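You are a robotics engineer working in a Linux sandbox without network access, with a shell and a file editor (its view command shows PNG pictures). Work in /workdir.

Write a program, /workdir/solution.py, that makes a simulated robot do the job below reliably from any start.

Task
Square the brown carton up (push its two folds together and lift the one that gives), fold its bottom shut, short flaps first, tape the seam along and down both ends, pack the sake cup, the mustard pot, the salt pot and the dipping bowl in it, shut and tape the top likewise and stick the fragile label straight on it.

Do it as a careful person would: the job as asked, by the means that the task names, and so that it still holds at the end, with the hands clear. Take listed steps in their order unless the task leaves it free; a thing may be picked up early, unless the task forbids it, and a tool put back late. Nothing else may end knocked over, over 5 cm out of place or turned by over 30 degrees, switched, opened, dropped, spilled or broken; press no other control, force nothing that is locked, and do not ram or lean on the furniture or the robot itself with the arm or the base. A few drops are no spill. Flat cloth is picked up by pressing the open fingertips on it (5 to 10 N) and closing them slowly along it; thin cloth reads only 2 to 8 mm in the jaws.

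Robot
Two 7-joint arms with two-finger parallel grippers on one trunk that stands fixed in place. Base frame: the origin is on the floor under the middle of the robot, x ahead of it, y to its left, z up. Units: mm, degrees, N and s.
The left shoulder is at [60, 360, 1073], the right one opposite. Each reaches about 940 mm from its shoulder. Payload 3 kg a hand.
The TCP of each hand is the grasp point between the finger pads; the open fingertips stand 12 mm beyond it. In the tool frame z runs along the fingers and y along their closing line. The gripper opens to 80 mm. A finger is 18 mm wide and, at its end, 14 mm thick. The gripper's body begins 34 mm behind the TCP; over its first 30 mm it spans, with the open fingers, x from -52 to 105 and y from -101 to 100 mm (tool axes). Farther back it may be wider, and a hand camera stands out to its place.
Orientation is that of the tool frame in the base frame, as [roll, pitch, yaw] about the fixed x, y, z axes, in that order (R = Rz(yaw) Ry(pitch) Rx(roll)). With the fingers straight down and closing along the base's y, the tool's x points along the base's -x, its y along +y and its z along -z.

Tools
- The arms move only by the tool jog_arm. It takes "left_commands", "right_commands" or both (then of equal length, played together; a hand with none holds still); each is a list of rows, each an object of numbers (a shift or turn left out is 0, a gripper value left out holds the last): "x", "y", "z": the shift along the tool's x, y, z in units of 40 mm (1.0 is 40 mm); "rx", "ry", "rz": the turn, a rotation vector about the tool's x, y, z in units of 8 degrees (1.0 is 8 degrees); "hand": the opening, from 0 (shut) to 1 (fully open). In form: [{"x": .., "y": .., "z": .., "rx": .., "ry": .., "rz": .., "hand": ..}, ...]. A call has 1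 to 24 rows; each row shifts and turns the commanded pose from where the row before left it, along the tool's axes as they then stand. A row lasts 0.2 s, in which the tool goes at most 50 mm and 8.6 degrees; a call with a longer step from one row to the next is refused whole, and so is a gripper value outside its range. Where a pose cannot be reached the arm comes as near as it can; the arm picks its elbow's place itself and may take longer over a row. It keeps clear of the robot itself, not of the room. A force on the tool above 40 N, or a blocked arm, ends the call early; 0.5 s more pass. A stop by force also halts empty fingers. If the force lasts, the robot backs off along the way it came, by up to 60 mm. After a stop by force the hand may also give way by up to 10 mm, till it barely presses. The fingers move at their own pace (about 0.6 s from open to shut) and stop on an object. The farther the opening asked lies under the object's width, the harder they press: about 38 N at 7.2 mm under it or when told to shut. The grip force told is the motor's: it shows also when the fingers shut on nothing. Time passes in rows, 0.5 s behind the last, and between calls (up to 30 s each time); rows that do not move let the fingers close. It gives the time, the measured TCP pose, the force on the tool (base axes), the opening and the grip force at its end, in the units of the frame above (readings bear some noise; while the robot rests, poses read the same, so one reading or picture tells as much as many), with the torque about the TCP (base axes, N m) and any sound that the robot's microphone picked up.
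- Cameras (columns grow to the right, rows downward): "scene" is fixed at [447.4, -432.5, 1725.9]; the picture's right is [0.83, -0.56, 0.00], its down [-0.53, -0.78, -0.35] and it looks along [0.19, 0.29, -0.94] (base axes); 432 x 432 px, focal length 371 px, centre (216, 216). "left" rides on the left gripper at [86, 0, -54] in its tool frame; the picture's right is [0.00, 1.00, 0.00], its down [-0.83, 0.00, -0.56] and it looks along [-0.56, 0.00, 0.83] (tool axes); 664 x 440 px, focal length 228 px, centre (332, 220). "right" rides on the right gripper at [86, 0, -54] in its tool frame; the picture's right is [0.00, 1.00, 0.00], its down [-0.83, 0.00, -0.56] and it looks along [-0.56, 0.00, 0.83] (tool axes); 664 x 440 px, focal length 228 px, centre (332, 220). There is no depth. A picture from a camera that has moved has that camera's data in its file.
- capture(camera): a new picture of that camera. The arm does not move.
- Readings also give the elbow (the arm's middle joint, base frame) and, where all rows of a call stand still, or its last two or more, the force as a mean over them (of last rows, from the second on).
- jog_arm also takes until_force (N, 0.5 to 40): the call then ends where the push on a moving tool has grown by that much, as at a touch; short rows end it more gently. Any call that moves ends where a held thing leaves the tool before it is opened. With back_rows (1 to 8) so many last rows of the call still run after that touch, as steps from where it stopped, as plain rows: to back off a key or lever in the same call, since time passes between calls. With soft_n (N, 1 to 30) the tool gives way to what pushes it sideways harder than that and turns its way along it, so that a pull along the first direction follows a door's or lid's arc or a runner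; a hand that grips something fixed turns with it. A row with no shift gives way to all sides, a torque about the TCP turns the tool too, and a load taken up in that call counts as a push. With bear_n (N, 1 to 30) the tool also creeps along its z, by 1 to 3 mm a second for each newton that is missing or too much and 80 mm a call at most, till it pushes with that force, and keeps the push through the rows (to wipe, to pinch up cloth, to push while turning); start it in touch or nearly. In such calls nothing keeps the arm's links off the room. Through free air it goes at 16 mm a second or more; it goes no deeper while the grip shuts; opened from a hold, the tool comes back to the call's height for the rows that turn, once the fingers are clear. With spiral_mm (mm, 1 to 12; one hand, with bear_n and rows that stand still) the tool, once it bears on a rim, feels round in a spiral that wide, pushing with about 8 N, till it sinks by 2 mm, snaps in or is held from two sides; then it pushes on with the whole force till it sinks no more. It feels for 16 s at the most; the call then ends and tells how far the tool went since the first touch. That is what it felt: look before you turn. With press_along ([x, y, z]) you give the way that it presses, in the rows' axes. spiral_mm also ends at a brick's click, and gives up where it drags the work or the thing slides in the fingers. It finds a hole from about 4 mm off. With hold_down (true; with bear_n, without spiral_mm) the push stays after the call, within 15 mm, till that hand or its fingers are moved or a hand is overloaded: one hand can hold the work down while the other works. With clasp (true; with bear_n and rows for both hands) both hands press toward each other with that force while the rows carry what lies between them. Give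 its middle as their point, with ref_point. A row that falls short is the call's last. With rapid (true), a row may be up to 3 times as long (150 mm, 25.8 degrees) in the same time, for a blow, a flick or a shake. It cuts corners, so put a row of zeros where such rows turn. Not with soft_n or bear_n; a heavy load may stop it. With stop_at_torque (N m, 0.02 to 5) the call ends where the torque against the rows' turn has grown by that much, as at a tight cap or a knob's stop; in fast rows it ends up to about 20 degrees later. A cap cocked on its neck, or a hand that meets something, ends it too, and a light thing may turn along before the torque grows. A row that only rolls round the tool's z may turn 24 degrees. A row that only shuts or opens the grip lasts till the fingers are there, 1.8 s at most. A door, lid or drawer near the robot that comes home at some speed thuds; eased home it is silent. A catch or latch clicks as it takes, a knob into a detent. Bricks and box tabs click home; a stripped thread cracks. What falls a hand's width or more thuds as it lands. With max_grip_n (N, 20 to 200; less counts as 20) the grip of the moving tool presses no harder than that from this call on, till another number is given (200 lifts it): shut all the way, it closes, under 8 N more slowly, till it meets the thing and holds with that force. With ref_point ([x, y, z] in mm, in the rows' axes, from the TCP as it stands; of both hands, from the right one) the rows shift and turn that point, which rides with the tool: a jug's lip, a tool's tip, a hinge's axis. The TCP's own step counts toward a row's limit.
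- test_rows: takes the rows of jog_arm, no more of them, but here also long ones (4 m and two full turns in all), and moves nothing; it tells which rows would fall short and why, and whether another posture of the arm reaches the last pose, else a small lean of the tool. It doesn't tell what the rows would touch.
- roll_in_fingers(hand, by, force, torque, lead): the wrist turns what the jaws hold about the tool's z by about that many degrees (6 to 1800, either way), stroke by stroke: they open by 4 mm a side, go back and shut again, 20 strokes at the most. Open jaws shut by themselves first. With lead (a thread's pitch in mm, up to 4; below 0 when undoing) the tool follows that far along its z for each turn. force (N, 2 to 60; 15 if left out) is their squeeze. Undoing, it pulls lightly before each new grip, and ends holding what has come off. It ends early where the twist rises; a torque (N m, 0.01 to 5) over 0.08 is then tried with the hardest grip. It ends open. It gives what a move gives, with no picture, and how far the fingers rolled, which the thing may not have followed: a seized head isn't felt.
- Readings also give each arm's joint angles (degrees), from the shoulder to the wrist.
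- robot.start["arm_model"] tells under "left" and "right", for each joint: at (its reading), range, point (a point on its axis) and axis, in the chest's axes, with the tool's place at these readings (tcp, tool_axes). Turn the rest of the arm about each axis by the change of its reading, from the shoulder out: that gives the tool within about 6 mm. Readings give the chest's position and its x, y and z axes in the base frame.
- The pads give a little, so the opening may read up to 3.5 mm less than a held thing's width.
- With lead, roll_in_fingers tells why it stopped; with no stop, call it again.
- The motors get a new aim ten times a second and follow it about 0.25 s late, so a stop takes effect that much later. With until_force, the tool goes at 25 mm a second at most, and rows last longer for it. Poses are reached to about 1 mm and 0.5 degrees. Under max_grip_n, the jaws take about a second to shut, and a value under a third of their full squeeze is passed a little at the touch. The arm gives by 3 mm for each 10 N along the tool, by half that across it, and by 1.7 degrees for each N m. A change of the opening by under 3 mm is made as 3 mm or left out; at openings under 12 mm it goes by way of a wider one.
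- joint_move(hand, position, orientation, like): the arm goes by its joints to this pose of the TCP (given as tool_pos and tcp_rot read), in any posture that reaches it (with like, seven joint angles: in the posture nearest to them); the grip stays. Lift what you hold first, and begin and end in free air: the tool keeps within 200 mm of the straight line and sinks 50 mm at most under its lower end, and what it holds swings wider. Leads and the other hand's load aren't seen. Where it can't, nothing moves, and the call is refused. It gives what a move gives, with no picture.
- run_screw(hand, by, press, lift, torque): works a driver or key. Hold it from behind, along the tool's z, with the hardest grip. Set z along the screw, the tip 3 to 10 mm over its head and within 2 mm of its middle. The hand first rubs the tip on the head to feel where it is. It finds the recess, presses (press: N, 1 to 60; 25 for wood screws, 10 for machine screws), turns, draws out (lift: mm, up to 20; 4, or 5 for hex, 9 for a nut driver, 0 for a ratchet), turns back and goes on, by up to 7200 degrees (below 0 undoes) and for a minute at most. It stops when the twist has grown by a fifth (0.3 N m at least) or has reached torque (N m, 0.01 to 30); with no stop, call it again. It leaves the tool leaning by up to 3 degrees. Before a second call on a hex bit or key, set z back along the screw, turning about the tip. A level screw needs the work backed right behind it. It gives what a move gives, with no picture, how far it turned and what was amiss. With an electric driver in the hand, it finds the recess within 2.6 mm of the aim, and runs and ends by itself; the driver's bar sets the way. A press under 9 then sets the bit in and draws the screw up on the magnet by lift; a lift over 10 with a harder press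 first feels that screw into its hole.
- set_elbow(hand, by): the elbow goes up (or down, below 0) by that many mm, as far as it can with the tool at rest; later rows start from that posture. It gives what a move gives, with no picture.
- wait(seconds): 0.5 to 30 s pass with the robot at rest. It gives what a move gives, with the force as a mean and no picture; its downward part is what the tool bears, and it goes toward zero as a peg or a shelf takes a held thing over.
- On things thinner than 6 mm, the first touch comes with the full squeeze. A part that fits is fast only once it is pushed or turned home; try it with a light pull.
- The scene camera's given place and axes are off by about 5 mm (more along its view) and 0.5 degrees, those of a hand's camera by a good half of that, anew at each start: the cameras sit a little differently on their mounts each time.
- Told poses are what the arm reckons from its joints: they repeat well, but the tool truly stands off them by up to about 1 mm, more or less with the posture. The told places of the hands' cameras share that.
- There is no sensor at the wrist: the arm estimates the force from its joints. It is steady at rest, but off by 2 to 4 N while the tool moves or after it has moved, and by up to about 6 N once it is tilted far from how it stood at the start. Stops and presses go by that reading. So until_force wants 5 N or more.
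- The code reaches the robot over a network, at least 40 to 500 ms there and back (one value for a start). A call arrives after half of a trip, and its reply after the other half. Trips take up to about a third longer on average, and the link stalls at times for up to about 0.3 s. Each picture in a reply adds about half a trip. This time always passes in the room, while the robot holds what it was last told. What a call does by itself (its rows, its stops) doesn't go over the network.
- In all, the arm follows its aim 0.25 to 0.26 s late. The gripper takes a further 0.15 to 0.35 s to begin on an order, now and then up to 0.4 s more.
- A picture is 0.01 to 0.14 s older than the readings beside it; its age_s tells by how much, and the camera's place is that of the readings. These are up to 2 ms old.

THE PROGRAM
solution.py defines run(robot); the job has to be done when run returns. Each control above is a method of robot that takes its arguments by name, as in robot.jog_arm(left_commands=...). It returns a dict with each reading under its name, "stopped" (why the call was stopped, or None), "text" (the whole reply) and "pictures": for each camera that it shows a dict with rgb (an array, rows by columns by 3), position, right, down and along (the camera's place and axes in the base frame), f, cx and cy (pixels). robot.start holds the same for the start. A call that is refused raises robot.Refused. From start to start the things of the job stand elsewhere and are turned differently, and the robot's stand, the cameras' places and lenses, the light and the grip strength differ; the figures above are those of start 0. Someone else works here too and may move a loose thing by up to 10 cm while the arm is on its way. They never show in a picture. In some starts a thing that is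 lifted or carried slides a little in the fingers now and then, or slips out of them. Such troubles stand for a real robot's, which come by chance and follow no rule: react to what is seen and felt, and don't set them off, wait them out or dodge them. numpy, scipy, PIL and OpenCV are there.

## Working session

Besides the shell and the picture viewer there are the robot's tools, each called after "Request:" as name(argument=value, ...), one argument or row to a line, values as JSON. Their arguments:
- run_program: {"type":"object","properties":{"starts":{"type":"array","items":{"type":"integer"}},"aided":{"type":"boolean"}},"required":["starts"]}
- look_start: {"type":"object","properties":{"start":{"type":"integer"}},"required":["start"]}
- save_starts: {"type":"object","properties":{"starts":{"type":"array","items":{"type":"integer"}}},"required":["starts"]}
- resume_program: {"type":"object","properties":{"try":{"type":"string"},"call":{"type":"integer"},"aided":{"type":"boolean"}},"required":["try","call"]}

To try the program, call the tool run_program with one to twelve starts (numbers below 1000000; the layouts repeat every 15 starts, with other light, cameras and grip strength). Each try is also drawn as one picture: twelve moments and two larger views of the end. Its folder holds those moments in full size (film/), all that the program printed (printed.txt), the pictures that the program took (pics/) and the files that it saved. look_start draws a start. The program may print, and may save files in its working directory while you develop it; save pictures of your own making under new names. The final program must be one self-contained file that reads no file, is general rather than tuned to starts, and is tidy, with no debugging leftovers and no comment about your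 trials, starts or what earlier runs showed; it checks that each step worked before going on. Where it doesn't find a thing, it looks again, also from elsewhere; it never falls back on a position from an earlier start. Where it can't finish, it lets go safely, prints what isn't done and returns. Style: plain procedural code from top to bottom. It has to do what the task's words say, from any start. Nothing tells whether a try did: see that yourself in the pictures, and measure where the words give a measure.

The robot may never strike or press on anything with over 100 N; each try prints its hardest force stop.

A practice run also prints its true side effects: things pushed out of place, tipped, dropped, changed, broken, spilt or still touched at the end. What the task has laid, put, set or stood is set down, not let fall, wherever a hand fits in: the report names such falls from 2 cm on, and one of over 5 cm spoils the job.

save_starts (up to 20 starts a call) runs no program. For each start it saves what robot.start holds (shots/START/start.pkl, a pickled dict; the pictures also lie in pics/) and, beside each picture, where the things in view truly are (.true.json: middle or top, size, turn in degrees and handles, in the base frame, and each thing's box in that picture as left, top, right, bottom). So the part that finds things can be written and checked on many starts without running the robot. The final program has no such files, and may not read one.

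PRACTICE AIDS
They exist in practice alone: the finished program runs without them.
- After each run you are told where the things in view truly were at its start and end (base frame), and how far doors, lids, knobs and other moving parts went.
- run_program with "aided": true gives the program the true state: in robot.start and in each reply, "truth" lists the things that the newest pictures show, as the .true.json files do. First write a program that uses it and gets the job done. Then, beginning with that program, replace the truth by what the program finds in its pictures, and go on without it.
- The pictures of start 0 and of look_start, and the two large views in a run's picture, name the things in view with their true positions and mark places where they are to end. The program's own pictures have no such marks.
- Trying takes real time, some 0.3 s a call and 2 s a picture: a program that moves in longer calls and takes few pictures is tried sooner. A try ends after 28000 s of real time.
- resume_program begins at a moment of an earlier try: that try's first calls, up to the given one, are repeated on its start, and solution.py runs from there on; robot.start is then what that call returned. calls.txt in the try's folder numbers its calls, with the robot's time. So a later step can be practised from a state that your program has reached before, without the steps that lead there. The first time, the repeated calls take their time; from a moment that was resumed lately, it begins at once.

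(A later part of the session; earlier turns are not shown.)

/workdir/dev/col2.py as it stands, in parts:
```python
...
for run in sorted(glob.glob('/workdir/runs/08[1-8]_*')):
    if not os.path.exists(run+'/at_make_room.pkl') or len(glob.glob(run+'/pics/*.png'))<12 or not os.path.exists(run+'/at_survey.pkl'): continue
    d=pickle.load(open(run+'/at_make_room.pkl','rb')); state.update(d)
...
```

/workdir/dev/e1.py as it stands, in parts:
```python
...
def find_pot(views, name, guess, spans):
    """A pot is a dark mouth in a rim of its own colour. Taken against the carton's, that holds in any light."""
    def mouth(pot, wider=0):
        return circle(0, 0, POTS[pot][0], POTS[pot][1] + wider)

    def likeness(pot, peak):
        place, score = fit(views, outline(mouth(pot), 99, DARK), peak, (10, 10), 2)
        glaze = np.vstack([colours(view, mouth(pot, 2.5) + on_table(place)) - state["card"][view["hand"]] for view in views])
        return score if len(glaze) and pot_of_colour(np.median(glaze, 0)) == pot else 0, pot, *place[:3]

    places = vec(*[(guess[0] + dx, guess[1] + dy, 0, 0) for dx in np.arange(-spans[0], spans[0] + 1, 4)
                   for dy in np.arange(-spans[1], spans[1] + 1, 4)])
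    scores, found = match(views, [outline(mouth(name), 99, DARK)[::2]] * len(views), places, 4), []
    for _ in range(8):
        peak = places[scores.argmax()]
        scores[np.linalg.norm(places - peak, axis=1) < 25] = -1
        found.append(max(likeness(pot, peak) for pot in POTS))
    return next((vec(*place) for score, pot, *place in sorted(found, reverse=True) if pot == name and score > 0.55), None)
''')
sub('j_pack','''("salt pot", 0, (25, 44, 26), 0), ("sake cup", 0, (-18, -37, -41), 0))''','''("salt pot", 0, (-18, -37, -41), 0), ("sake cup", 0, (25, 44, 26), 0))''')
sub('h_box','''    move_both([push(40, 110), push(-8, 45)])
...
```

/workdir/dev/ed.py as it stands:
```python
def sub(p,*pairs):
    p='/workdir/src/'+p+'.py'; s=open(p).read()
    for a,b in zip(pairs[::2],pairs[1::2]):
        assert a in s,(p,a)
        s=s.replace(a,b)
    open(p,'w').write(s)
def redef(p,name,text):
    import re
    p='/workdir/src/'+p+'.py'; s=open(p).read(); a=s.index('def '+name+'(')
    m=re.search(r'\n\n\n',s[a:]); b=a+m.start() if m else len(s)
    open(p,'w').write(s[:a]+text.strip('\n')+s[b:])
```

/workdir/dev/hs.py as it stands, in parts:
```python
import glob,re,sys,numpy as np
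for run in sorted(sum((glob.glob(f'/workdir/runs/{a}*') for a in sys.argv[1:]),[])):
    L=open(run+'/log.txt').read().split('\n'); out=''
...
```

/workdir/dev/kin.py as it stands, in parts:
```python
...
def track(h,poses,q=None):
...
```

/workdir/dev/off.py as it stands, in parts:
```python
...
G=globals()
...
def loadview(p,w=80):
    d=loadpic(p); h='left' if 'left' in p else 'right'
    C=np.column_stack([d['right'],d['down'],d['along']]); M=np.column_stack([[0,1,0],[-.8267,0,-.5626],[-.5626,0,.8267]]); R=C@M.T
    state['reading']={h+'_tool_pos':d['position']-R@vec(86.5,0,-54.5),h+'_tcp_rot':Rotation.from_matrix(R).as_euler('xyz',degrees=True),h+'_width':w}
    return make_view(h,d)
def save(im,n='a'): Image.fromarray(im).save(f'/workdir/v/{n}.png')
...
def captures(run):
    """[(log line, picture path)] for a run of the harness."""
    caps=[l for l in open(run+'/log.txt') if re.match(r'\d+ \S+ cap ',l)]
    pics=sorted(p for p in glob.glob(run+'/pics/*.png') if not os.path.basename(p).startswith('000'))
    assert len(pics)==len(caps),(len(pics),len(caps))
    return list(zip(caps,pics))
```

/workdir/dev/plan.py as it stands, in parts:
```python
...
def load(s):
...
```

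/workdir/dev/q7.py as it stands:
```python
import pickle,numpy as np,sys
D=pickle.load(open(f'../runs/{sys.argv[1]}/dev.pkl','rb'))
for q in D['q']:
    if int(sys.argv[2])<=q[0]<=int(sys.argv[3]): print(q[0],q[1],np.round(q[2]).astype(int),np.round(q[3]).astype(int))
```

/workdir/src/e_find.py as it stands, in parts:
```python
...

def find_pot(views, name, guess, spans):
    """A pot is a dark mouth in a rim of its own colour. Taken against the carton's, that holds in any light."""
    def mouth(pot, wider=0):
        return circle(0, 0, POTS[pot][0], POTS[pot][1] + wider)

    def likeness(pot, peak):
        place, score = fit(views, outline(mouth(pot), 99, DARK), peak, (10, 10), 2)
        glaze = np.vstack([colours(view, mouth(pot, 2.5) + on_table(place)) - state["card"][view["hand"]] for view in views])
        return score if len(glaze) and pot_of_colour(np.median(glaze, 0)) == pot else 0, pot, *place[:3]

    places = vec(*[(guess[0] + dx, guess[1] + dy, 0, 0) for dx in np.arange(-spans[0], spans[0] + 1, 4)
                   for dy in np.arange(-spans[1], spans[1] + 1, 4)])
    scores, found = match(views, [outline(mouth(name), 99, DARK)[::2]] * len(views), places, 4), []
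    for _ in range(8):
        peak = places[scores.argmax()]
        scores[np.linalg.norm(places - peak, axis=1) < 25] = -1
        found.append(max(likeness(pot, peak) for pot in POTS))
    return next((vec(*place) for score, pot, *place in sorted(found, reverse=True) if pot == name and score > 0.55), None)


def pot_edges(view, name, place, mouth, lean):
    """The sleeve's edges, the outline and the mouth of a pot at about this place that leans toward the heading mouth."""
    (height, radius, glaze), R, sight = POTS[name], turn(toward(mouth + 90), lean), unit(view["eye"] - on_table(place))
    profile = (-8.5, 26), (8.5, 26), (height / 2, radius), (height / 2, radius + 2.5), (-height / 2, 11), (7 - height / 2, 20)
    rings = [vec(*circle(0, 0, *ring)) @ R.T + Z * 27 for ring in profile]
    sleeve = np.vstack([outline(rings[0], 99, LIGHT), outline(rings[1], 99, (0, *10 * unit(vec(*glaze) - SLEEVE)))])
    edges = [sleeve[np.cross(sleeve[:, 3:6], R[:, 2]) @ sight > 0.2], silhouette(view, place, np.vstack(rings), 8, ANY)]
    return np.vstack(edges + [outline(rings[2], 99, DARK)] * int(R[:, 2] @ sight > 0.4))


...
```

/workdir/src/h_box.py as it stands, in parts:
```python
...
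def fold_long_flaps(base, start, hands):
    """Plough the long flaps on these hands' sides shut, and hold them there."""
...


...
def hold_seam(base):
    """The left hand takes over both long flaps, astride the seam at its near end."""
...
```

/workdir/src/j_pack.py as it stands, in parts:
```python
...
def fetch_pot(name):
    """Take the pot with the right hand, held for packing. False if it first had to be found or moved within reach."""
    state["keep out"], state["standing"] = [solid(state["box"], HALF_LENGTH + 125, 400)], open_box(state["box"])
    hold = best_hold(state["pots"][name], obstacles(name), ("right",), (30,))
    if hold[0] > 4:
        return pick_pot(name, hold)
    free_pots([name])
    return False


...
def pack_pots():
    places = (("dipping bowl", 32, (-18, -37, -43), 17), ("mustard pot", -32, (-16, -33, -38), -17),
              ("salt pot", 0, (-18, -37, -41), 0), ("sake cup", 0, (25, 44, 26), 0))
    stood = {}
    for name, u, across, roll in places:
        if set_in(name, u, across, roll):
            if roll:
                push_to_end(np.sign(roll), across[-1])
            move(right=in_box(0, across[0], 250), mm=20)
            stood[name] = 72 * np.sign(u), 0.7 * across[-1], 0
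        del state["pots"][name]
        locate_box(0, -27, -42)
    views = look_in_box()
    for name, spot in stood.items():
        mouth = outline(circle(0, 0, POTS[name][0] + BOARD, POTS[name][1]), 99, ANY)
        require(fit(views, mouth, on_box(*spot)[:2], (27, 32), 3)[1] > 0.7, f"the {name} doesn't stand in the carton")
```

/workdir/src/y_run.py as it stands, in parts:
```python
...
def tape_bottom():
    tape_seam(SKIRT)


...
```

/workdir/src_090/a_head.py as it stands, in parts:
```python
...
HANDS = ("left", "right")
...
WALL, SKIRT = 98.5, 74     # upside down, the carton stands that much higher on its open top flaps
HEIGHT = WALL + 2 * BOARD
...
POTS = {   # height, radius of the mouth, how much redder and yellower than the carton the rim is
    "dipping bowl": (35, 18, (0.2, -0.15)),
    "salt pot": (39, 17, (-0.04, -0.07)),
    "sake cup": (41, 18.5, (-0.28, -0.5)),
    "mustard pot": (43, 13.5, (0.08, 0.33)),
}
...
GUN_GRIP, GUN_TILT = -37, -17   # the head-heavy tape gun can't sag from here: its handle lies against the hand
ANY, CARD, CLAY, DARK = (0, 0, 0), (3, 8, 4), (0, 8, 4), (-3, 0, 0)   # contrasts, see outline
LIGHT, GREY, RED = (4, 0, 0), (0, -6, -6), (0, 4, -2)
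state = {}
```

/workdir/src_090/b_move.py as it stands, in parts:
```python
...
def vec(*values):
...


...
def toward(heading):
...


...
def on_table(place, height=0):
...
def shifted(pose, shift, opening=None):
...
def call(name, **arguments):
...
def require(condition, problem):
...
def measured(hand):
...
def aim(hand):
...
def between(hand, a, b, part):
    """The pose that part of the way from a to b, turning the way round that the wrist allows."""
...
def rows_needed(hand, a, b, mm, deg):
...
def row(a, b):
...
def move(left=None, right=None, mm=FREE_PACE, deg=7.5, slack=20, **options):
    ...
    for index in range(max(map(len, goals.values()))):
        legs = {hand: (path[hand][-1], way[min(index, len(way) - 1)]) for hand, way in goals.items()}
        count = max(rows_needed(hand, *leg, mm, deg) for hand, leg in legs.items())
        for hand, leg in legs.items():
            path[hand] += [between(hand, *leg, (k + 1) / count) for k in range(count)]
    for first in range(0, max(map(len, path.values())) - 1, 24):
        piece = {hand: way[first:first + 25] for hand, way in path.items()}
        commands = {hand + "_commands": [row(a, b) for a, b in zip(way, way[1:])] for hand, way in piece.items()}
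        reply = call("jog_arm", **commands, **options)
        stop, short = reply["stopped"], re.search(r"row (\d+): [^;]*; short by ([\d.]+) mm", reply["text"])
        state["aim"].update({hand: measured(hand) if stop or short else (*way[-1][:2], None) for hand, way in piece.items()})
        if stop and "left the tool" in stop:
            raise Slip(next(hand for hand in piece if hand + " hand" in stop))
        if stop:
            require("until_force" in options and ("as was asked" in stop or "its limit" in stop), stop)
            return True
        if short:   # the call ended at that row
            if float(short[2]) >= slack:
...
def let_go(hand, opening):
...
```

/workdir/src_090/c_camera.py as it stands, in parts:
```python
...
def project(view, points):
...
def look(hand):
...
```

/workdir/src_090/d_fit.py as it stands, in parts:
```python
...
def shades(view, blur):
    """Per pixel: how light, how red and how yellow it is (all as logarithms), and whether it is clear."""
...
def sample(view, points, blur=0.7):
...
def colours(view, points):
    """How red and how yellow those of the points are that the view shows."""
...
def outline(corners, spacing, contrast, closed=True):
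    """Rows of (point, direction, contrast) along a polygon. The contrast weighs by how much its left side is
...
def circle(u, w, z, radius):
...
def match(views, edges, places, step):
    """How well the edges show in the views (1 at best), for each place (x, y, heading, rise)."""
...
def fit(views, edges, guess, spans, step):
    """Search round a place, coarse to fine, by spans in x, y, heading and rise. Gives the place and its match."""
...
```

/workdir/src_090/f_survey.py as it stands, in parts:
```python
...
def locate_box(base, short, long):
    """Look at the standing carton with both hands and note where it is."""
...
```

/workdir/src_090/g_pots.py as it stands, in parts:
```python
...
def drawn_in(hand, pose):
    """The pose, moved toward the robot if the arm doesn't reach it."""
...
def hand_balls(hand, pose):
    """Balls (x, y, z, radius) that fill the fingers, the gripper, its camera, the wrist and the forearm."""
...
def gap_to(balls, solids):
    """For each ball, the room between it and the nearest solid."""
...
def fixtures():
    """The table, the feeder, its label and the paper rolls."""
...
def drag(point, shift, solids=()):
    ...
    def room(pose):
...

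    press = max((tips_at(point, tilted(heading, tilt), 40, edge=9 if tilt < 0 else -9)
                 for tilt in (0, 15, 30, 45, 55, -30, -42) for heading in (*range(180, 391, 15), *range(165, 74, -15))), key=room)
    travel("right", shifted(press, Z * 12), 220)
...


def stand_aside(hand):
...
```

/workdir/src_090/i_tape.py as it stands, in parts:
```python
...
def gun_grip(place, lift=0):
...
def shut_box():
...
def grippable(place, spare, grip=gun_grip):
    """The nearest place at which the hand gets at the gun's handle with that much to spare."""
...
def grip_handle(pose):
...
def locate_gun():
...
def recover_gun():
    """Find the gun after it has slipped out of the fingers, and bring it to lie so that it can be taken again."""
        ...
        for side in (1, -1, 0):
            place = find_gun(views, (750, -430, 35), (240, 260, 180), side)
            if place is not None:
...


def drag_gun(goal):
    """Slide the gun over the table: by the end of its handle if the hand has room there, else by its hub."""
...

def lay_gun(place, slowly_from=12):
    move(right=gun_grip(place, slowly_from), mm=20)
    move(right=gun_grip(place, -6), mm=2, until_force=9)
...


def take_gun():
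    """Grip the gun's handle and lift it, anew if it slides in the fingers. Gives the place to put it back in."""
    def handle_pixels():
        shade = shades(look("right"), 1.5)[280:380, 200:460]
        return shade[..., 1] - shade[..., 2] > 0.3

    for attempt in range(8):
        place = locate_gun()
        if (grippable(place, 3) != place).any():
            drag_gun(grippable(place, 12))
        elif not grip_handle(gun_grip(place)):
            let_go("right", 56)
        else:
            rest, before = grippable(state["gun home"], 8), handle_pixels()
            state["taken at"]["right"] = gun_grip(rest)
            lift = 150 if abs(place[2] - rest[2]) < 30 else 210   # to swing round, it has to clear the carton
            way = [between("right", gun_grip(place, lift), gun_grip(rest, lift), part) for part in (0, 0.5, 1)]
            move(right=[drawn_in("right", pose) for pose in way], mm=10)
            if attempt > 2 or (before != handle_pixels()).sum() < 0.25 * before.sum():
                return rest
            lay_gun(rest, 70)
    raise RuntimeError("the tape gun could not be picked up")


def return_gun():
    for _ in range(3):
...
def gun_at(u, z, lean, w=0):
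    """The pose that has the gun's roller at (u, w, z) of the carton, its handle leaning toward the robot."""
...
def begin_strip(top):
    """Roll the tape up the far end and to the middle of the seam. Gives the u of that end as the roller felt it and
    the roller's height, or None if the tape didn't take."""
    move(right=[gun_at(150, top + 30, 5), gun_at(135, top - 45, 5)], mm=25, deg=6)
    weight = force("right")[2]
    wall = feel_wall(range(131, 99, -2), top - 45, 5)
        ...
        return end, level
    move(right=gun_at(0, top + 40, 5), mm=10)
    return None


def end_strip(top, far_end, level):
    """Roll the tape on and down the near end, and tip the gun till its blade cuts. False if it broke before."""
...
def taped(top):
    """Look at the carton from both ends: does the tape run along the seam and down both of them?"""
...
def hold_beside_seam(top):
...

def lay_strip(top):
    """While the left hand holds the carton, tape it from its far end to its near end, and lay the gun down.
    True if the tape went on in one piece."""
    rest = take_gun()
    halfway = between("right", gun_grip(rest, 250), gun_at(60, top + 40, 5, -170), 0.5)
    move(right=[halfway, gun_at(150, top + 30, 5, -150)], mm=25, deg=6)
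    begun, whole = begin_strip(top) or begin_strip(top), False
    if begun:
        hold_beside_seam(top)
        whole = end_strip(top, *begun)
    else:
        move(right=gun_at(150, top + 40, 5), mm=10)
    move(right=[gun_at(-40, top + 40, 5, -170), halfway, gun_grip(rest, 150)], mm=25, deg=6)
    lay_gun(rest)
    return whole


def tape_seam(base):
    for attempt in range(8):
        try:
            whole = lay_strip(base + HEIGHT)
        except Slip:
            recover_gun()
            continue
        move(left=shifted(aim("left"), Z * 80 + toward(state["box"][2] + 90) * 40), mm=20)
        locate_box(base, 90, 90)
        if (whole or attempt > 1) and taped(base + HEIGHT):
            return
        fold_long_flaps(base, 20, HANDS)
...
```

```bash
cd /workdir/dev; cat > fp7.py <<'EOF'
from off import *
import time
old=open('/workdir/src_090/e_find.py').read(); a=old.index('def find_pot('); b=old.index('def pot_edges'); exec(old[a:b].replace('def find_pot(','def find_pot0('),G)
for run in sorted(glob.glob('/workdir/runs/'+sys.argv[1]+'*')):
    st=pickle.load(open(run+'/at_make_room.pkl','rb')); state.update(st)
    if 'card' not in st: continue
    caps=captures(run); lines=open(run+'/log.txt').read().split('\n')
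    sv=[loadview(p) for l,p in caps if ' survey' in l]
    T={}
    out=[]
    def truth_upto(line):
        T={}
        for l in lines:
            for m in re.finditer(r' (bowl|salt|cup|must)\[(-?\d+),(-?\d+),(-?\d+)\](t\d+)?',l): T[m[1]]=(vec(int(m[2]),int(m[3])),m[5])
            if l==line.rstrip('\n'): return T
    key={'dipping bowl':'bowl','salt pot':'salt','sake cup':'cup','mustard pot':'must'}
    T=truth_upto([l for l,p in caps if ' survey' in l][-1]); t0=time.time()
    def err(p,t): return None if p is None else round(float(np.linalg.norm(p[:2]-t)))
    for n in POTS:
        out.append(err(G['find_pot'](sv,n,(750,100),(220,400)),T[key[n]][0]))
    s=f"{run[-3:]} survey {out} {time.time()-t0:.0f}s"
    bad=[];cnt=0
    for l,p in caps:
        if 'pick_pot' not in l: continue
        v=loadview(p); T=truth_upto(l); tcp=vec(*state['reading'][v['hand']+'_tool_pos'])
        for n in POTS:
            t,tilt=T[key[n]]
            if np.linalg.norm(t-tcp[:2])>130 or t[1]<-100: continue
            e=err(G['find_pot']([v],n,t+(20,-10),(120,120)),t); e0=err(G['find_pot0']([v],n,t+(20,-10),(120,120)),t); cnt+=1
            if (e is None or e>3 or e0 is None or e0>3) and (e!=e0 or np.linalg.norm(t-tcp[:2])<45): bad.append((l.split()[0],key[n],e,e0,tilt,int(np.linalg.norm(t-tcp[:2]))))
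    print(s,cnt,bad,flush=True)
EOF
timeout 560 python3 fp7.py 090
```

```text
110 survey [2, 0, 1, 1] 3s 18 [('16', 'salt', 1, 120, None, 1), ('192', 'bowl', 11, 11, 't29', 12), ('194', 'bowl', 8, 8, 't29', 19), ('211', 'bowl', 10, 10, 't28', 15)]
111 survey [0, 1, 0, 0] 3s 15 []
112 survey [1, 1, 0, 2] 3s 15 []
113 survey [2, 2, 1, 2] 3s 31 [('240', 'must', None, None, None, 15), ('249', 'must', None, None, None, 18), ('258', 'must', None, None, None, 18), ('267', 'must', None, None, None, 18), ('276', 'must', None, None, None, 18), ('285', 'must', None, None, None, 18), ('294', 'must', None, None, None, 18)]
114 survey [0, 1, 1, 1] 3s 8 []
115 survey [1, 1, 1, 1] 3s 9 []
116 survey [1, 1, 1, 1] 3s 16 []
117 survey [2, 2, 2, 1] 3s 13 []
118 survey [2, 1, 2, 2] 3s 8 []
119 survey [0, 1, 1, 1] 3s 16 []
120 survey [0, 2, 2, 1] 3s 2 [('16', 'bowl', 4, 4, None, 1), ('26', 'salt', 4, 4, None, 2)]
121 survey [2, 1, 1, 2] 3s 7 []
```

```bash
cd /workdir; W=170 N=45 dev/lg 090_start113 "^228 " "^310 "
```

```text
228 leave_pot:1 L[0,-1,1]w70
229 leave_pot:2 L[0,0,1]w70
231 hover:3 R[0,-2,-1]w80
232 hover:3 R[-1,0,0]w80 must[745,134,761]
233 pick_pot:4 cap right must[728,183,761] croc[1170,100,814]/-90
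find_pot ['mustard pot'] -> [733.5 167.8 0. ]
pick_pot ['mustard pot'] -> False
234 stand_aside:3 R[0,0,-2]w80 must[726,187,761]
236 hover:3 L[0,0,0]w80
find_pot ['mustard pot'] -> [727.8 187.2 0. ]
pick_pot ['mustard pot'] -> False
238 hover:3 L[1,-1,2]w80
239 hover:3 L[1,-1,1]w80
find_pot ['mustard pot'] -> None
241 look_from:1 L[1,0,1]w80
243 look_from:1 L[1,0,1]w80
245 look_from:1 L[0,-1,1]w80
246 look_from:1 L[1,-1,2]w80
find_pot ['salt pot'] -> [637.8 176.2 0. ]
find_pot ['sake cup'] -> [706.5 35. 0. ]
find_pot ['mustard pot'] -> [727.8 185.2 0. ]
pick_pot ['mustard pot'] -> False
248 hover:3 L[1,0,0]w80
find_pot ['mustard pot'] -> None
250 look_from:1 L[2,0,0]w80
252 look_from:1 L[0,0,0]w80
254 look_from:1 L[0,0,1]w80
255 look_from:1 L[1,0,0]w80
find_pot ['salt pot'] -> [638. 176. 0.]
find_pot ['sake cup'] -> [706.8 34.8 0. ]
find_pot ['mustard pot'] -> [727.8 185. 0. ]
pick_pot ['mustard pot'] -> False
257 hover:3 L[1,0,2]w80
find_pot ['mustard pot'] -> None
259 look_from:1 L[1,0,0]w80
261 look_from:1 L[1,0,1]w80
263 look_from:1 L[1,-1,0]w80
264 look_from:1 L[2,-2,1]w80
find_pot ['salt pot'] -> [638. 176. 0.]
find_pot ['sake cup'] -> [706.8 34.8 0. ]
find_pot ['mustard pot'] -> [728.2 185.2 0. ]
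pick_pot ['mustard pot'] -> False
266 hover:3 L[0,-1,0]w80
find_pot ['mustard pot'] -> None
268 look_from:1 L[1,0,0]w80
```

```bash
cd /workdir; W=170 N=30 dev/lg 090_start113 "^293 " "^330 "; cd dev; python3 - <<'EOF'
from off import *
run='/workdir/runs/090_start113'; state.update(pickle.load(open(run+'/at_make_room.pkl','rb')))
p=[p for l,p in captures(run) if l.startswith('240 ')][0]; v=loadview(p); print(p)
for n in POTS:
    pl,sc=fit([v],outline(circle(0,0,POTS[n][0],POTS[n][1]),99,DARK),(727,186),(10,10),2); g=colours(v,circle(0,0,POTS[n][0],POTS[n][1]+2.5)+on_table(pl))-state['card']['left']
    print(n,pl,sc,np.median(g,0),len(g))
c=project(v,on_table((727,186),40)).astype(int); im=v['rgb'][max(0,c[1]-90):c[1]+90,max(0,c[0]-120):c[0]+120]; save(np.hstack([cv2.resize(im,(586,440)),v['rgb']]))
EOF
```

```text
293 hover:3 L[1,0,1]w80
find_pot ['mustard pot'] -> [729. 185.5 0. ]
295 grip_pot:3 L[2,0,0]w69
296 grip_pot:4 L[2,0,0]w53 must[728,187,761]
away_from_edge ['mustard pot', 'left'] -> [ 0. -0. 0.]
297 grip_pot:8 L[1,0,0]w53 must[732,173,821]
pick_pot ['mustard pot'] -> True
298 put_pot:1 L[2,-1,0]w53 must[734,137,821]
299 put_pot:2 L[1,-1,0]w53 must[746,145,768]
300 put_pot:3 L[1,-2,0]w53 must[748,146,761]
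301 leave_pot:1 L[2,-2,0]w70
302 leave_pot:2 L[0,-2,0]w70
305 hover:3 R[-1,-1,-1]w80
306 hover:3 R[-1,0,0]w80
find_pot ['mustard pot'] -> [749.2 144.5 0. ]
308 grip_pot:3 R[1,-1,-1]w70
309 grip_pot:4 R[1,0,-1]w53 must[749,145,761]
away_from_edge ['mustard pot', 'right'] -> [ 0. -0. 0.]
310 grip_pot:8 R[0,2,-4]w53 must[739,139,821]
pick_pot ['mustard pot'] -> True
311 set_in:8 R[-1,-1,-1]w53 must[695,-93,975]t46
312 set_in:8 R[0,0,-1]w53 must[670,-235,963]t17
313 set_in:9 R[0,-1,-1]w53 must[651,-233,818]t17
314 set_in:10 R[2,-1,4]w53 ft=-45 lt=-28 bowl[637,-327,765] must[646,-233,774]t18
315 set_in:12 R[0,0,1]w64 must[646,-231,768]t11
316 set_in:13 R[-1,0,-2]w64 ft=-44
317 push_to_end:2 R[-1,1,-1]w64
318 push_to_end:3 R[-1,1,-1]w0
319 push_to_end:4 R[0,-2,-1]w0 must[650,-208,769]
320 push_to_end:5 R[0,-2,-1]w56 must[653,-179,769]
/workdir/runs/090_start113/pics/281_left.png
dipping bowl [732.75 187.5    0.     0.  ] 0.48260279519744 [0.09 0.24] 20
salt pot [726.5  185.25   0.     0.  ] 0.6127374623590746 [0.14 0.32] 20
sake cup [731.5 181.5   0.    0. ] 0.5392371181774692 [0.08 0.03] 20
mustard pot [729.   185.75   0.     0.  ] 0.7485332531589018 [0.11 0.47] 20
```

View /workdir/v/a.png

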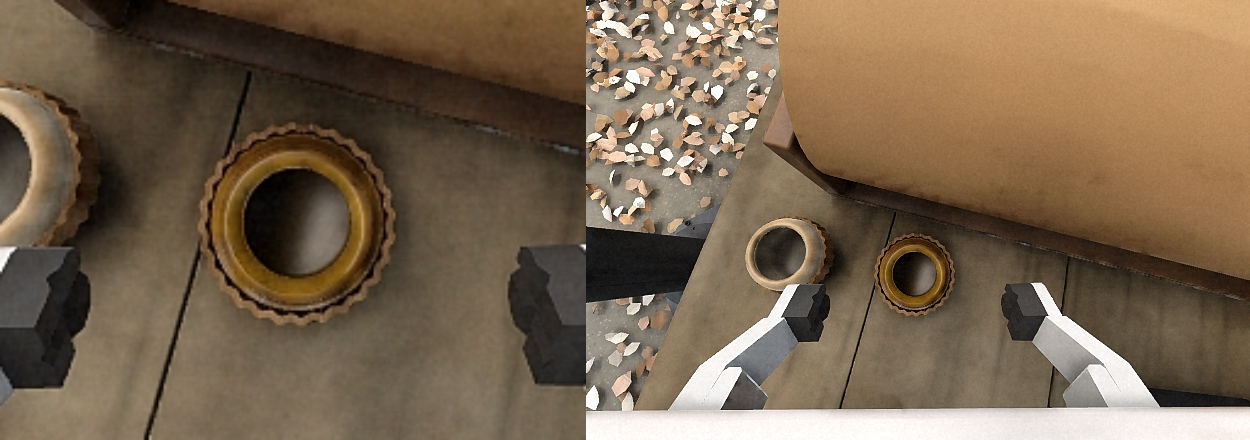

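```bash
cd /workdir/dev; python3 - <<'EOF'
from off import *
run='/workdir/runs/090_start113'; state.update(pickle.load(open(run+'/at_make_room.pkl','rb')))
p=[p for l,p in captures(run) if l.startswith('240 ')][0]; v=loadview(p)
name='mustard pot'
for guess in ((727.8,187.2),(727.8,185.2)):
  for sp,sub,step in ((4,2,4),(4,1,4),(3,1,4),(3,1,5),(4,1,5),(2,1,2)):
    places = vec(*[(guess[0] + dx, guess[1] + dy, 0, 0) for dx in np.arange(-120,121, sp) for dy in np.arange(-120,121, sp)])
    sc=match([v],[outline(circle(0,0,43,13.5),99,DARK)[::sub]],places,step); o=[]
    for k in range(14):
        pk=places[sc.argmax()]; o.append(f"{'*' if np.linalg.norm(pk[:2]-(729,186))<8 else ''}{sc.max():.2f}"); sc[np.linalg.norm(places-pk,axis=1)<25]=-1
    print(sp,sub,step,' '.join(o))
EOF
```

```text
4 2 4 0.81 0.63 0.51 0.50 0.48 0.46 0.44 0.42 0.36 0.35 0.30 0.23 0.22 0.22
4 1 4 0.80 0.61 0.50 *0.48 0.47 0.43 0.37 0.36 0.35 0.32 0.30 0.20 0.20 0.19
3 1 4 0.82 0.65 0.54 0.49 0.43 0.42 0.40 0.37 0.37 0.35 0.34 0.22 0.21 0.20
3 1 5 0.89 0.69 0.61 *0.55 0.49 0.48 0.44 0.43 0.41 0.37 0.37 0.21 0.20 0.17
4 1 5 0.88 0.70 0.60 0.52 0.51 0.49 0.43 0.39 0.38 0.38 0.38 0.22 0.21 0.20
2 1 2 0.69 0.56 *0.50 0.42 0.37 0.35 0.30 0.29 0.28 0.27 0.22 0.21 0.17 0.16
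4 2 4 0.77 0.63 0.57 0.48 0.46 0.46 0.44 0.43 0.42 0.42 0.40 0.30 0.27 0.26
4 1 4 0.76 0.60 0.55 0.49 0.45 0.42 0.39 0.38 0.36 0.35 0.31 0.28 0.23 0.22
3 1 4 0.78 0.67 0.54 0.47 0.47 0.45 0.41 0.41 0.40 0.36 0.32 0.30 0.23 0.23
3 1 5 0.90 0.69 0.61 *0.56 0.52 0.48 0.43 0.42 0.42 0.38 0.38 0.26 0.21 0.19
4 1 5 0.88 0.70 0.60 0.51 0.48 0.45 0.44 0.43 0.40 0.36 0.36 0.33 0.29 0.21
2 1 2 0.69 0.56 *0.50 0.42 0.37 0.35 0.30 0.29 0.28 0.27 0.22 0.21 0.17 0.16
```

```bash
cd /workdir/dev; cat > fp8.py <<'EOF'
from off import *
key={'dipping bowl':'bowl','salt pot':'salt','sake cup':'cup','mustard pot':'must'}
data=[]
for run in sorted(glob.glob('/workdir/runs/090*')+glob.glob('/workdir/runs/088*')):
    st=pickle.load(open(run+'/at_make_room.pkl','rb')); state.update(st)
    caps=captures(run); lines=open(run+'/log.txt').read().split('\n')
    def truth_upto(line):
        T={}
        for l in lines:
            for m in re.finditer(r' (bowl|salt|cup|must)\[(-?\d+),(-?\d+),(-?\d+)\](t\d+)?',l): T[m[1]]=(vec(int(m[2]),int(m[3])),m[5])
            if l==line.rstrip('\n'): return T
    for l,p in caps:
        if 'pick_pot' not in l: continue
        v=loadview(p); T=truth_upto(l); tcp=vec(*state['reading'][v['hand']+'_tool_pos'])
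        for n in POTS:
            t,tilt=T[key[n]]
            if np.linalg.norm(t-tcp[:2])>70 or t[1]<-100 or tilt: continue
            h,r,_=POTS[n]; pl,sc=fit([v],outline(circle(0,0,h,r),99,DARK),t,(2,2),0.7)
            i,o=(sample(v,vec(*circle(0,0,h,r+d))+on_table(pl)) for d in (-1.6,1.6)); ok=i[:,3]*o[:,3]>.99
            data.append((n,run[-3:],sc,(i-o)[ok,:3]))
pickle.dump(data,open('fp8.pkl','wb'))
for n in POTS:
    d=[x for x in data if x[0]==n]; A=np.vstack([x[3] for x in d]); print(n,len(d),'min',np.sort([x[2] for x in d])[:5],'mean',A.mean(0),'sd',A.std(0))
EOF
python3 fp8.py
```

```text
dipping bowl 39 min [0.88 0.9  0.91 0.92 0.92] mean [-0.97  0.08 -0.08] sd [0.25 0.17 0.05]
salt pot 47 min [0.79 0.84 0.84 0.85 0.85] mean [-0.71 -0.07 -0.07] sd [0.28 0.03 0.04]
sake cup 34 min [0.87 0.9  0.9  0.91 0.92] mean [-0.92 -0.07 -0.1 ] sd [0.27 0.09 0.1 ]
mustard pot 58 min [0.14 0.47 0.49 0.52 0.62] mean [-0.72 -0.06 -0.31] sd [0.36 0.08 0.26]
```

```bash
cd /workdir/dev; python3 - <<'EOF'
import pickle,numpy as np
np.set_printoptions(precision=2,suppress=True,linewidth=170)
data=pickle.load(open('fp8.pkl','rb'))
d=[x for x in data if x[0]=='mustard pot']
for x in sorted(d,key=lambda x:x[2])[:9]: print(x[1],round(x[2],2),x[3].mean(0),len(x[3]))
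for c in ((-3,0,0),(-3,0,-3),(-3,0,-5),(-2,-2,-4)):
  for n in ('mustard pot','salt pot','sake cup','dipping bowl'):
    s=[((x[3]@c)/np.hypot(x[3]@c,1)).mean() for x in data if x[0]==n]; print(c,n,np.sort(s)[:7])
EOF
```

```text
113 0.14 [ 0.03  0.   -0.  ] 18
113 0.47 [-0.34 -0.04 -0.18] 20
113 0.49 [-0.33 -0.04 -0.17] 20
113 0.52 [-0.33 -0.05 -0.15] 20
113 0.62 [-0.53 -0.13 -0.43] 20
113 0.66 [-0.46 -0.09 -0.39] 20
113 0.67 [-0.46 -0.11 -0.45] 20
113 0.72 [-0.58 -0.1  -0.46] 20
121 0.73 [-0.61 -0.09 -0.37] 20
(-3, 0, 0) mustard pot [-0.01  0.42  0.43  0.44  0.7   0.71  0.74]
(-3, 0, 0) salt pot [0.77 0.78 0.82 0.83 0.83 0.84 0.85]
(-3, 0, 0) sake cup [0.85 0.89 0.91 0.91 0.91 0.92 0.92]
(-3, 0, 0) dipping bowl [0.86 0.86 0.88 0.9  0.9  0.9  0.91]
(-3, 0, -3) mustard pot [-0.02  0.43  0.5   0.52  0.82  0.82  0.83]
(-3, 0, -3) salt pot [0.83 0.83 0.85 0.86 0.86 0.87 0.87]
(-3, 0, -3) sake cup [0.88 0.9  0.91 0.91 0.91 0.92 0.92]
(-3, 0, -3) dipping bowl [0.89 0.89 0.9  0.91 0.92 0.92 0.92]
(-3, 0, -5) mustard pot [-0.02  0.4   0.47  0.51  0.8   0.82  0.82]
(-3, 0, -5) salt pot [0.85 0.86 0.86 0.88 0.88 0.88 0.89]
(-3, 0, -5) sake cup [0.88 0.89 0.89 0.91 0.91 0.92 0.92]
(-3, 0, -5) dipping bowl [0.9  0.91 0.91 0.92 0.93 0.93 0.93]
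(-2, -2, -4) mustard pot [-0.03  0.39  0.45  0.47  0.68  0.69  0.7 ]
(-2, -2, -4) salt pot [0.79 0.79 0.8  0.81 0.81 0.82 0.82]
(-2, -2, -4) sake cup [0.78 0.82 0.84 0.84 0.84 0.84 0.84]
(-2, -2, -4) dipping bowl [0.8  0.82 0.85 0.86 0.86 0.87 0.87]
```

```bash
cd /workdir/dev; python3 - <<'EOF'
from ed import *
sub('a_head','(0, 8, 4), (-3, 0, 0)','(0, 8, 4), (-3, 0, -3)')
sub('e_find','DARK)[::2]] * len(views), places, 4), []','DARK)] * len(views), places, 5), []','peak, (10, 10), 2)','peak, (9, 9), 1.5)')
EOF
sed -i 's/out.append(err(G\[.find_pot.\](sv,n,(750,100),(220,400)),T\[key\[n\]\]\[0\]))/out.append(err(G["find_pot"](sv,n,(750,100),(220,400)),T[key[n]][0]))/' fp7.py
(timeout 560 python3 fp7.py 090_start11[0-5] > o1.txt &  timeout 560 python3 fp7.py "090_start1[12][6-90-1]" > o2.txt; wait); cat o1.txt o2.txt
```

```text
110 survey [3, 1, 1, 1] 4s 18 [('192', 'bowl', 11, 11, 't29', 12), ('194', 'bowl', 8, 8, 't29', 19), ('211', 'bowl', 10, 10, 't28', 15)]
111 survey [1, 1, 0, 0] 4s 15 []
112 survey [1, 1, 1, 2] 5s 15 []
113 survey [2, 2, 1, 1] 5s 31 []
114 survey [0, 1, 1, 1] 5s 8 []
115 survey [1, 1, 1, 1] 5s 9 []
110 survey [3, 1, 1, 1] 4s 18 [('192', 'bowl', 11, 11, 't29', 12), ('194', 'bowl', 8, 8, 't29', 19), ('211', 'bowl', 10, 10, 't28', 15)]
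111 survey [1, 1, 0, 0] 4s 15 []
116 survey [1, 1, 1, 0] 5s 16 []
117 survey [2, 2, 2, 1] 5s 13 []
118 survey [2, 2, 2, 2] 5s 8 []
119 survey [0, 0, 1, 1] 5s 16 []
120 survey [0, 2, 2, 1] 5s 2 [('16', 'bowl', 4, 4, None, 1), ('26', 'salt', 4, 4, None, 2)]
121 survey [2, 1, 1, 2] 5s 7 []
```

```bash
cd /workdir/dev; python3 q7.py 090_start113 433 446; grep -E "^44[34] " ../runs/090_start113/log.txt | cut -c1-300; sed -n '443,445p' ../runs/090_start113/calls.txt | cut -c1-300; cat kin.py; python3 - <<'EOF'
import pickle
s=pickle.load(open('/workdir/shots/0/start.pkl','rb')); print(s['arm_model']['right']['range'],s['arm_model']['right']['at'])
EOF
```

```text
433 lay_strip [ 11  67  36  60  12  54 -92] [-10  23 -13  98  54  68 -12]
434 recover_gun [ 11  67  36  60  12  54 -92] [-10  23 -13  98  54  68 -12]
435 look_from [ 11  67  36  60  12  54 -92] [  -5   16   -1  112   18   26 -142]
436 look_from [ 11  67  36  60  12  54 -92] [  -3   17   -2  114   -7   20 -169]
438 look_from [ 11  67  36  60  12  54 -92] [  5  50 -26  49  13 109 -22]
439 look_from [ 11  67  36  60  12  54 -92] [  3  56 -26  39  14 116 -15]
441 look_from [ 11  67  36  60  12  54 -92] [ 21  16 -30 101   6  80 -10]
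443 drag [ 11  67  36  60  12  54 -92] [  -5   45    2   74   17   32 -166]
444 drag [ 11  67  36  60  12  54 -92] [ -10   88   27   24   -8   28 -208]
443 drag:8 R[0,1,-1]w40  C[652,-252,792]/160/90 bt=90 ft=90 lt=90 lw=88 rt=90
444 drag:8 R[0,-1,0]w40 right hand out of reach, approached as far as the arm can: row 11 (row 11: joint 7 at its end (1 is at the shoulder); short by 33. C[652,-252,792]/160/90 bt=90 ft=90 lt=90 lw=88 rt=90 gun[958,-355,768]/-40t174
443 1179.5 s jog_arm
444 1182.6 s jog_arm
445 1182.8 s capture
import numpy as np, pickle
from lib0 import *
AM=pickle.load(open('/workdir/shots/0/start.pkl','rb'))['arm_model']
CH=A(0,0,1073.2)
def rod(k,a):
    K=np.array([[0,-k[2],k[1]],[k[2],0,-k[0]],[-k[1],k[0],0]]); return np.eye(3)+np.sin(a)*K+(1-np.cos(a))*K@K
M={h:dict(at=np.array(m['at']),pt=np.array(m['point'])+CH,ax=np.array([unit(a) for a in m['axis']]),tcp=np.array(m['tcp'])+CH,R=np.array(m['tool_axes']).T,lim=np.array(m['range'])) for h,m in AM.items()}
def fk(h,q):
    m=M[h]; R=np.eye(3); t=np.zeros(3); P=[];K=[]
    for i in range(7):
        P.append(R@m['pt'][i]+t); K.append(R@m['ax'][i])
        Q=rod(m['ax'][i],np.radians(q[i]-m['at'][i])); t=t+R@(m['pt'][i]-Q@m['pt'][i]); R=R@Q
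    return R@m['tcp']+t,R@m['R'],np.array(P),np.array(K)
HOME=A(10,10,0,110,0,60,0)
def ik(h,p,R,q=None,it=60,pull=0.0):
    q=HOME.copy() if q is None else np.array(q,float); lim=M[h]['lim']
    for i in range(it):
        pp,RR,P,K=fk(h,q)
        e=np.r_[(p-pp)/300,Rot.from_matrix(R@RR.T).as_rotvec()]
        if np.linalg.norm(e)<1e-3: break
        J=np.vstack([np.cross(K,pp-P).T/300,K.T]); W=np.ones(7)
        for _ in range(2):
            Jw=J*W; dq=np.degrees(Jw.T@np.linalg.solve(Jw@Jw.T+1e-3*np.eye(6),e))
            bad=((q<=lim[:,0]+1e-6)&(dq<0))|((q>=lim[:,1]-1e-6)&(dq>0))
            if not bad.any(): break
            W[bad]=0
        dq*=min(1,20/max(abs(dq).max(),1e-9)); q=np.clip(q+dq,lim[:,0],lim[:,1])
    return q,np.linalg.norm(e)*300
def margin(h,q):
    l=M[h]['lim'].copy(); l[3,0]=27
    return min((q-l[:,0]).min(),(l[:,1]-q).min())
def track(h,poses,q=None):
    q=HOME.copy() if q is None else q; out=[]
    cur=fk(h,q)[:2]
    for b in poses:
        worst=0;mg=99
        for p,R,_ in interp(cur,b,nsteps(cur,b,40,8)):
            q,e=ik(h,p,R,q); worst=max(worst,e); mg=min(mg,margin(h,q))
        out.append((q,worst,mg)); cur=b
    return out
if __name__=='__main__':
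    print(fk('right',[59,37,-27,118,-29,6,69])[0],fk('left',[35,58,-32,69,-1,59,93])[0])
    # top taping: travel direction angle td, box centre, grip tilt g
    def gunpose(roller,t,up,lam,g,ga=-60):
        f=-up*cs(lam)-t*sn(lam); b=-t*cs(lam)+up*sn(lam); n=np.cross(f,b)
        R=frame(-n*cs(g)+f*sn(g),y=b)
        return roller+f*(ga-143)+b*33,R
    for g in (0,30,50):
      for c in (A(680,-100,840),A(680,-280,840)):
        for td in (180,150,120,90,60):
            t=rot(Z,td)@X
            P=[gunpose(c-t*117+Z*40,t,Z,10,g),gunpose(c-t*117-Z*50,t,Z,10,g),gunpose(c-t*105+Z*12,t,Z,15,g),gunpose(c+t*105+Z*12,t,Z,50,g),gunpose(c+t*117-Z*60,t,Z,50,g)]
            o=track('right',P)
            print(g,c[1],td,' | '.join(f"{e:.0f}/{m:.0f}" for q,e,m in o),o[1][0].round(),o[4][0].round(),P[4][0].round())
[[-164.0, 164.0], [-99.0, 99.0], [-164.0, 164.0], [6.0, 174.0], [-164.0, 164.0], [-33.0, 179.0], [-209.0, 119.0]] [4.36, -14.63, 4.6, 138.62, 1.37, 55.91, 7.96]
```

```bash
cd /workdir/dev; cat > e2.py <<'EOF'
from ed import *
sub('b_move','''        reply = call("jog_arm", **commands, **options)
''','''        idle = {hand: measured(hand) for hand in HANDS if hand not in piece}
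        reply = call("jog_arm", **commands, **options)
''','''        if stop and "left the tool" in stop:
''','''        for hand, pose in idle.items():
            if stop and np.linalg.norm(aim(hand)[0] - pose[0]) > 1:   # a stop also slackens the other hand's press
                call("jog_arm", **{hand + "_commands": [row(pose, aim(hand))]})
        if stop and "left the tool" in stop:
''')
sub('g_pots','range(180, 391, 15)','range(180, 361, 15)')
sub('i_tape','(750, -430, 35), (240, 260, 180)','(770, -400, 35), (250, 290, 180)',
'''def lay_gun(place, slowly_from=12):
''','''def carry_gun(*way):
    """Take the gun through these poses no higher than the table, the paper roll and the carton require."""
    def room(pose):
        gun = [(*pose[0] + pose[1] @ flat[1].T @ (on_table(ball, 29) - flat[0]), ball[2]) for ball in GUN_BALLS]
        return gap_to(np.vstack([gun, hand_balls("right", shifted(pose, 0, 24))]), solids).min()

    flat, solids, poses = gun_grip((0, 0, 0)), [fixtures()[0], fixtures()[-1], shut_box()], []
    for a, b in zip((aim("right"), *way), way):
        count = rows_needed("right", a, b, 22, 5)
        for k in range(count):
            pose = drawn_in("right", between("right", a, b, (k + 1) / count))
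            while room(pose) < 14:
                pose = drawn_in("right", shifted(pose, Z * 3))
            poses.append(pose)
    move(right=poses, mm=25, deg=6)


def lay_gun(place, slowly_from=12):
''','''    move(right=[gun_at(150, top + 30, 5), gun_at(135, top - 45, 5)], mm=25, deg=6)
''','''    move(right=gun_at(135, top - 45, 5), mm=10)
''','''    move(right=gun_at(0, top + 40, 5), mm=10)
    return None
''','''    move(right=[gun_at(0, top + 40, 5), gun_at(150, top + 30, 5), gun_at(150, top - 45, 5)], mm=10)
    return None
''')
redef('i_tape','take_gun','''
def take_gun():
    """Grip the gun's handle and lift it, anew if it slides in the fingers. Gives the place to put it back in."""
    def handle_pixels():
        shade = shades(look("right"), 1.5)[280:380, 200:460]
        return shade[..., 1] - shade[..., 2] > 0.3

    for attempt in range(8):
        place = locate_gun()
        if (grippable(place, 3) != place).any():
            drag_gun(grippable(place, 12))
        elif not grip_handle(gun_grip(place)):
            let_go("right", 56)
        else:
            rest, before = grippable(state["gun home"], 8), handle_pixels()
            state["taken at"]["right"] = gun_grip(rest)
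            try:
                move(right=gun_grip(place, 45), mm=10)
                if attempt > 2 or (before != handle_pixels()).sum() < 0.25 * before.sum():
                    return rest
                lay_gun(place, 40)
            except Slip:
                recover_gun()
    raise RuntimeError("the tape gun could not be picked up")
''')
redef('i_tape','lay_strip','''
def lay_strip(top):
    """While the left hand holds the carton, tape it from its far end to its near end, and lay the gun down.
    True if the tape went on in one piece."""
    rest, beside, whole = take_gun(), gun_at(150, 45, 5, -170), False
    try:
        carry_gun(beside, gun_at(150, top - 45, 5))
        begun = begin_strip(top) or begin_strip(top)
        if begun:
            hold_beside_seam(top)
            whole = end_strip(top, *begun)
            move(right=gun_at(-40, top + 40, 5, -150), mm=25, deg=6)
        carry_gun(beside, gun_grip(rest, 45))
        lay_gun(rest)
        move(left=shifted(aim("left"), Z * 80 + toward(state["box"][2] + 90) * 40), mm=20)
    except Slip:
        stand_aside("left")
        recover_gun()
    return whole
''')
redef('i_tape','tape_seam','''
def tape_seam(base):
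    for attempt in range(8):
        whole = lay_strip(base + HEIGHT)
        locate_box(base, 90, 90)
        if (whole or attempt > 1) and taped(base + HEIGHT):
            return
        fold_long_flaps(base, 20, HANDS)
        hold_seam(base)
    raise RuntimeError("the tape doesn't cover the seam and both ends")
''')
sub('a_head','ANY, CARD, CLAY','GUN_BALLS = ((-140, -17, 18), (-80, -17, 18), (36, 9.5, 56), (135, -45, 30))   # u, w and radius\nANY, CARD, CLAY')
EOF
python3 e2.py; cat x_gun.py; grep -n "lift = 150" -r ../src_090 | head -1; cat > gc.py <<'EOF'
from off import *
import kin
for run in sorted(glob.glob('/workdir/runs/090*')):
  for st,top in (('tape_bottom',SKIRT+HEIGHT),('tape_top',HEIGHT)):
    if not os.path.exists(f'{run}/at_{st}.pkl'): continue
    state.update(pickle.load(open(f'{run}/at_{st}.pkl','rb')))
    class R: start=pickle.load(open('/workdir/shots/0/start.pkl','rb'))
    state['robot']=R; got=[]
    def move(right,**k): got.extend(right); state['aim']['right']=right[-1]
    rest=grippable(state['gun home'],8); state['aim']['right']=gun_grip(rest,45); beside=gun_at(150,45,5,-170)
    carry_gun(beside,gun_at(150,top-45,5)); n=len(got); end=got[-1][0]-gun_at(150,top-45,5)[0]
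    state['aim']['right']=gun_at(-40,top+40,5,-150); carry_gun(beside,gun_grip(rest,45))
    o=kin.track('right',[gun_grip(rest,45)]+got[:n])
    print(run[-3:],st[5:8],rest.round(),n,len(got)-n,'end',end,'err',max(e for q,e,m in o[1:]).round(),'mg',round(min(m for q,e,m in o[1:])),[int(p[0][2]-state['table']) for p in got[::3]])
EOF
python3 gc.py
```

```text
def regun():
    state['aim']={h:measured(h) for h in HANDS}
    recover_gun()
STEPS=[regun,tape_top,stick_label,return_gun]
../src_090/i_tape.py:135:            lift = 150 if abs(place[2] - rest[2]) < 30 else 210   # to swing round, it has to clear the cartonTraceback (most recent call last):
  File "/workdir/dev/gc.py", line 11, in <module>
    carry_gun(beside,gun_at(150,top-45,5)); n=len(got); end=got[-1][0]-gun_at(150,top-45,5)[0]
    ~~~~~~~~~^^^^^^^^^^^^^^^^^^^^^^^^^^^^^
  File "/workdir/src/i_tape.py", line 126, in carry_gun
    move(right=poses, mm=25, deg=6)
    ~~~~^^^^^^^^^^^^^^^^^^^^^^^^^^^
  File "/workdir/src/b_move.py", line 155, in move
    idle = {hand: measured(hand) for hand in HANDS if hand not in piece}
                  ~~~~~~~~^^^^^^
  File "/workdir/src/b_move.py", line 88, in measured
    reading = state["reading"]
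              ~~~~~^^^^^^^^^^^
KeyError: 'reading'
```

```bash
cd /workdir; grep -h -o -E "^[0-9]+ [a-z_]+:[0-9]+ .*SLID [a-z ]*gun \[[^]]*\]" runs/0[6-9]*/log.txt | sed -E 's/^[0-9]+ //; s/ R\[.*SLID/ SLID/; s/ cap right//' | sort | uniq -c | sort -rn | head -30; grep -c "lay_gun" runs/0[89]*/log.txt | awk -F: '$2>8' | head; cat dev/gd.py | head -30
```

```text
      1 tape_seam:18 SLID red tape gun [-1.5 -1.3 -1.2]
      1 tape_seam:18 SLID red tape gun [ 1.5  0.2 12.7]
      1 tape_seam:11 SLID red tape gun [ 1.7 -0.9  1.4]
      1 take_gun:17 SLID red tape gun [ 23.7 -28.7  56.1]
      1 take_gun:12 SLID red tape gun [18.8 -0.3 37.5]
      1 take_gun:11 SLID red tape gun [1.5 0.4 9. ]
      1 lay_strip:9 SLID red tape gun [-2.5 -0.9  0.5]
      1 lay_strip:9 SLID red tape gun [-0.5  0.9  4.7]
      1 lay_strip:9 SLID red tape gun [ 2.7 -0.6 13. ]
      1 lay_strip:5 SLID red tape gun [-2.4 -0.1  0.1]
      1 lay_strip:5 SLID red tape gun [-2.  -0.3 -0.9]
      1 lay_strip:5 SLID red tape gun [ 2.3 -0.4  1.3]
      1 lay_strip:4 SLID red tape gun [ 3.   0.4 13.1]
      1 lay_strip:4 SLID red tape gun [ 1.9  1.1 11.5]
      1 lay_strip:4 SLID red tape gun [ 1.6 -2.   0.7]
      1 lay_strip:12 SLID red tape gun [1.7 1.8 5. ]
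      1 lay_gun:2 SLID red tape gun [-2.1  0.1 -3.6]
      1 lay_gun:2 SLID red tape gun [-0.3 -0.1 -2.5]
      1 lay_gun:1 SLID red tape gun [-3.   0.  -8.7]
      1 lay_gun:1 SLID red tape gun [-1.7  0.  -7.9]
      1 lay_gun:1 SLID red tape gun [ 0.   0.4 -3. ]
      1 end_strip:9 SLID red tape gun [-2.6 -1.2  1. ]
      1 end_strip:9 SLID red tape gun [ 3.2  6.4 -0.6]
      1 end_strip:9 SLID red tape gun [ 0.6  4.  -1.1]
      1 end_strip:8 SLID red tape gun [1.  1.9 0.6]
      1 end_strip:8 SLID red tape gun [-1.5 -1.1 -4.4]
      1 end_strip:8 SLID red tape gun [ 4.3  7.  -0.7]
      1 end_strip:8 SLID red tape gun [ 3.1  8.  -1.2]
      1 end_strip:5 L[-8,2,22]w69 SLID red tape gun [-1.3 -2.   1.4]
      1 end_strip:5 L[-5,0,12]w70 SLID red tape gun [-0.7 -2.7  0.3]
runs/080_start57/log.txt:13
runs/085_start49/log.txt:28
runs/090_start112/log.txt:12
runs/090_start119/log.txt:12
import glob,re,sys
for run in sorted(glob.glob('/workdir/runs/0[789]*')):
    try: L=open(run+'/log.txt').read().split('\n')
    except: continue
    if any(l.startswith('picked') for l in L[:3]): continue
    for i,l in enumerate(L):
        if 'left the tool' in l and re.match(r'\d+ (take_gun|lay_|begin_|end_|feel_wall|right_gun|drag_gun|topple)',l):
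            rest='\n'.join(L[i:i+25]); g=re.findall(r'gun(\[[^ \n]*)',rest.split('grip_handle')[0].split('drag:')[0]); f=re.search(r'find_gun \[\] -> (\[.*\])',rest)
            print(run[14:],l.split()[0],l.split()[1],re.search(r'row \d+',l)[0],'true',g[-1:] ,'found',f and f[1],open(run+'/printed.txt').read().strip()[-60:][:6])
```

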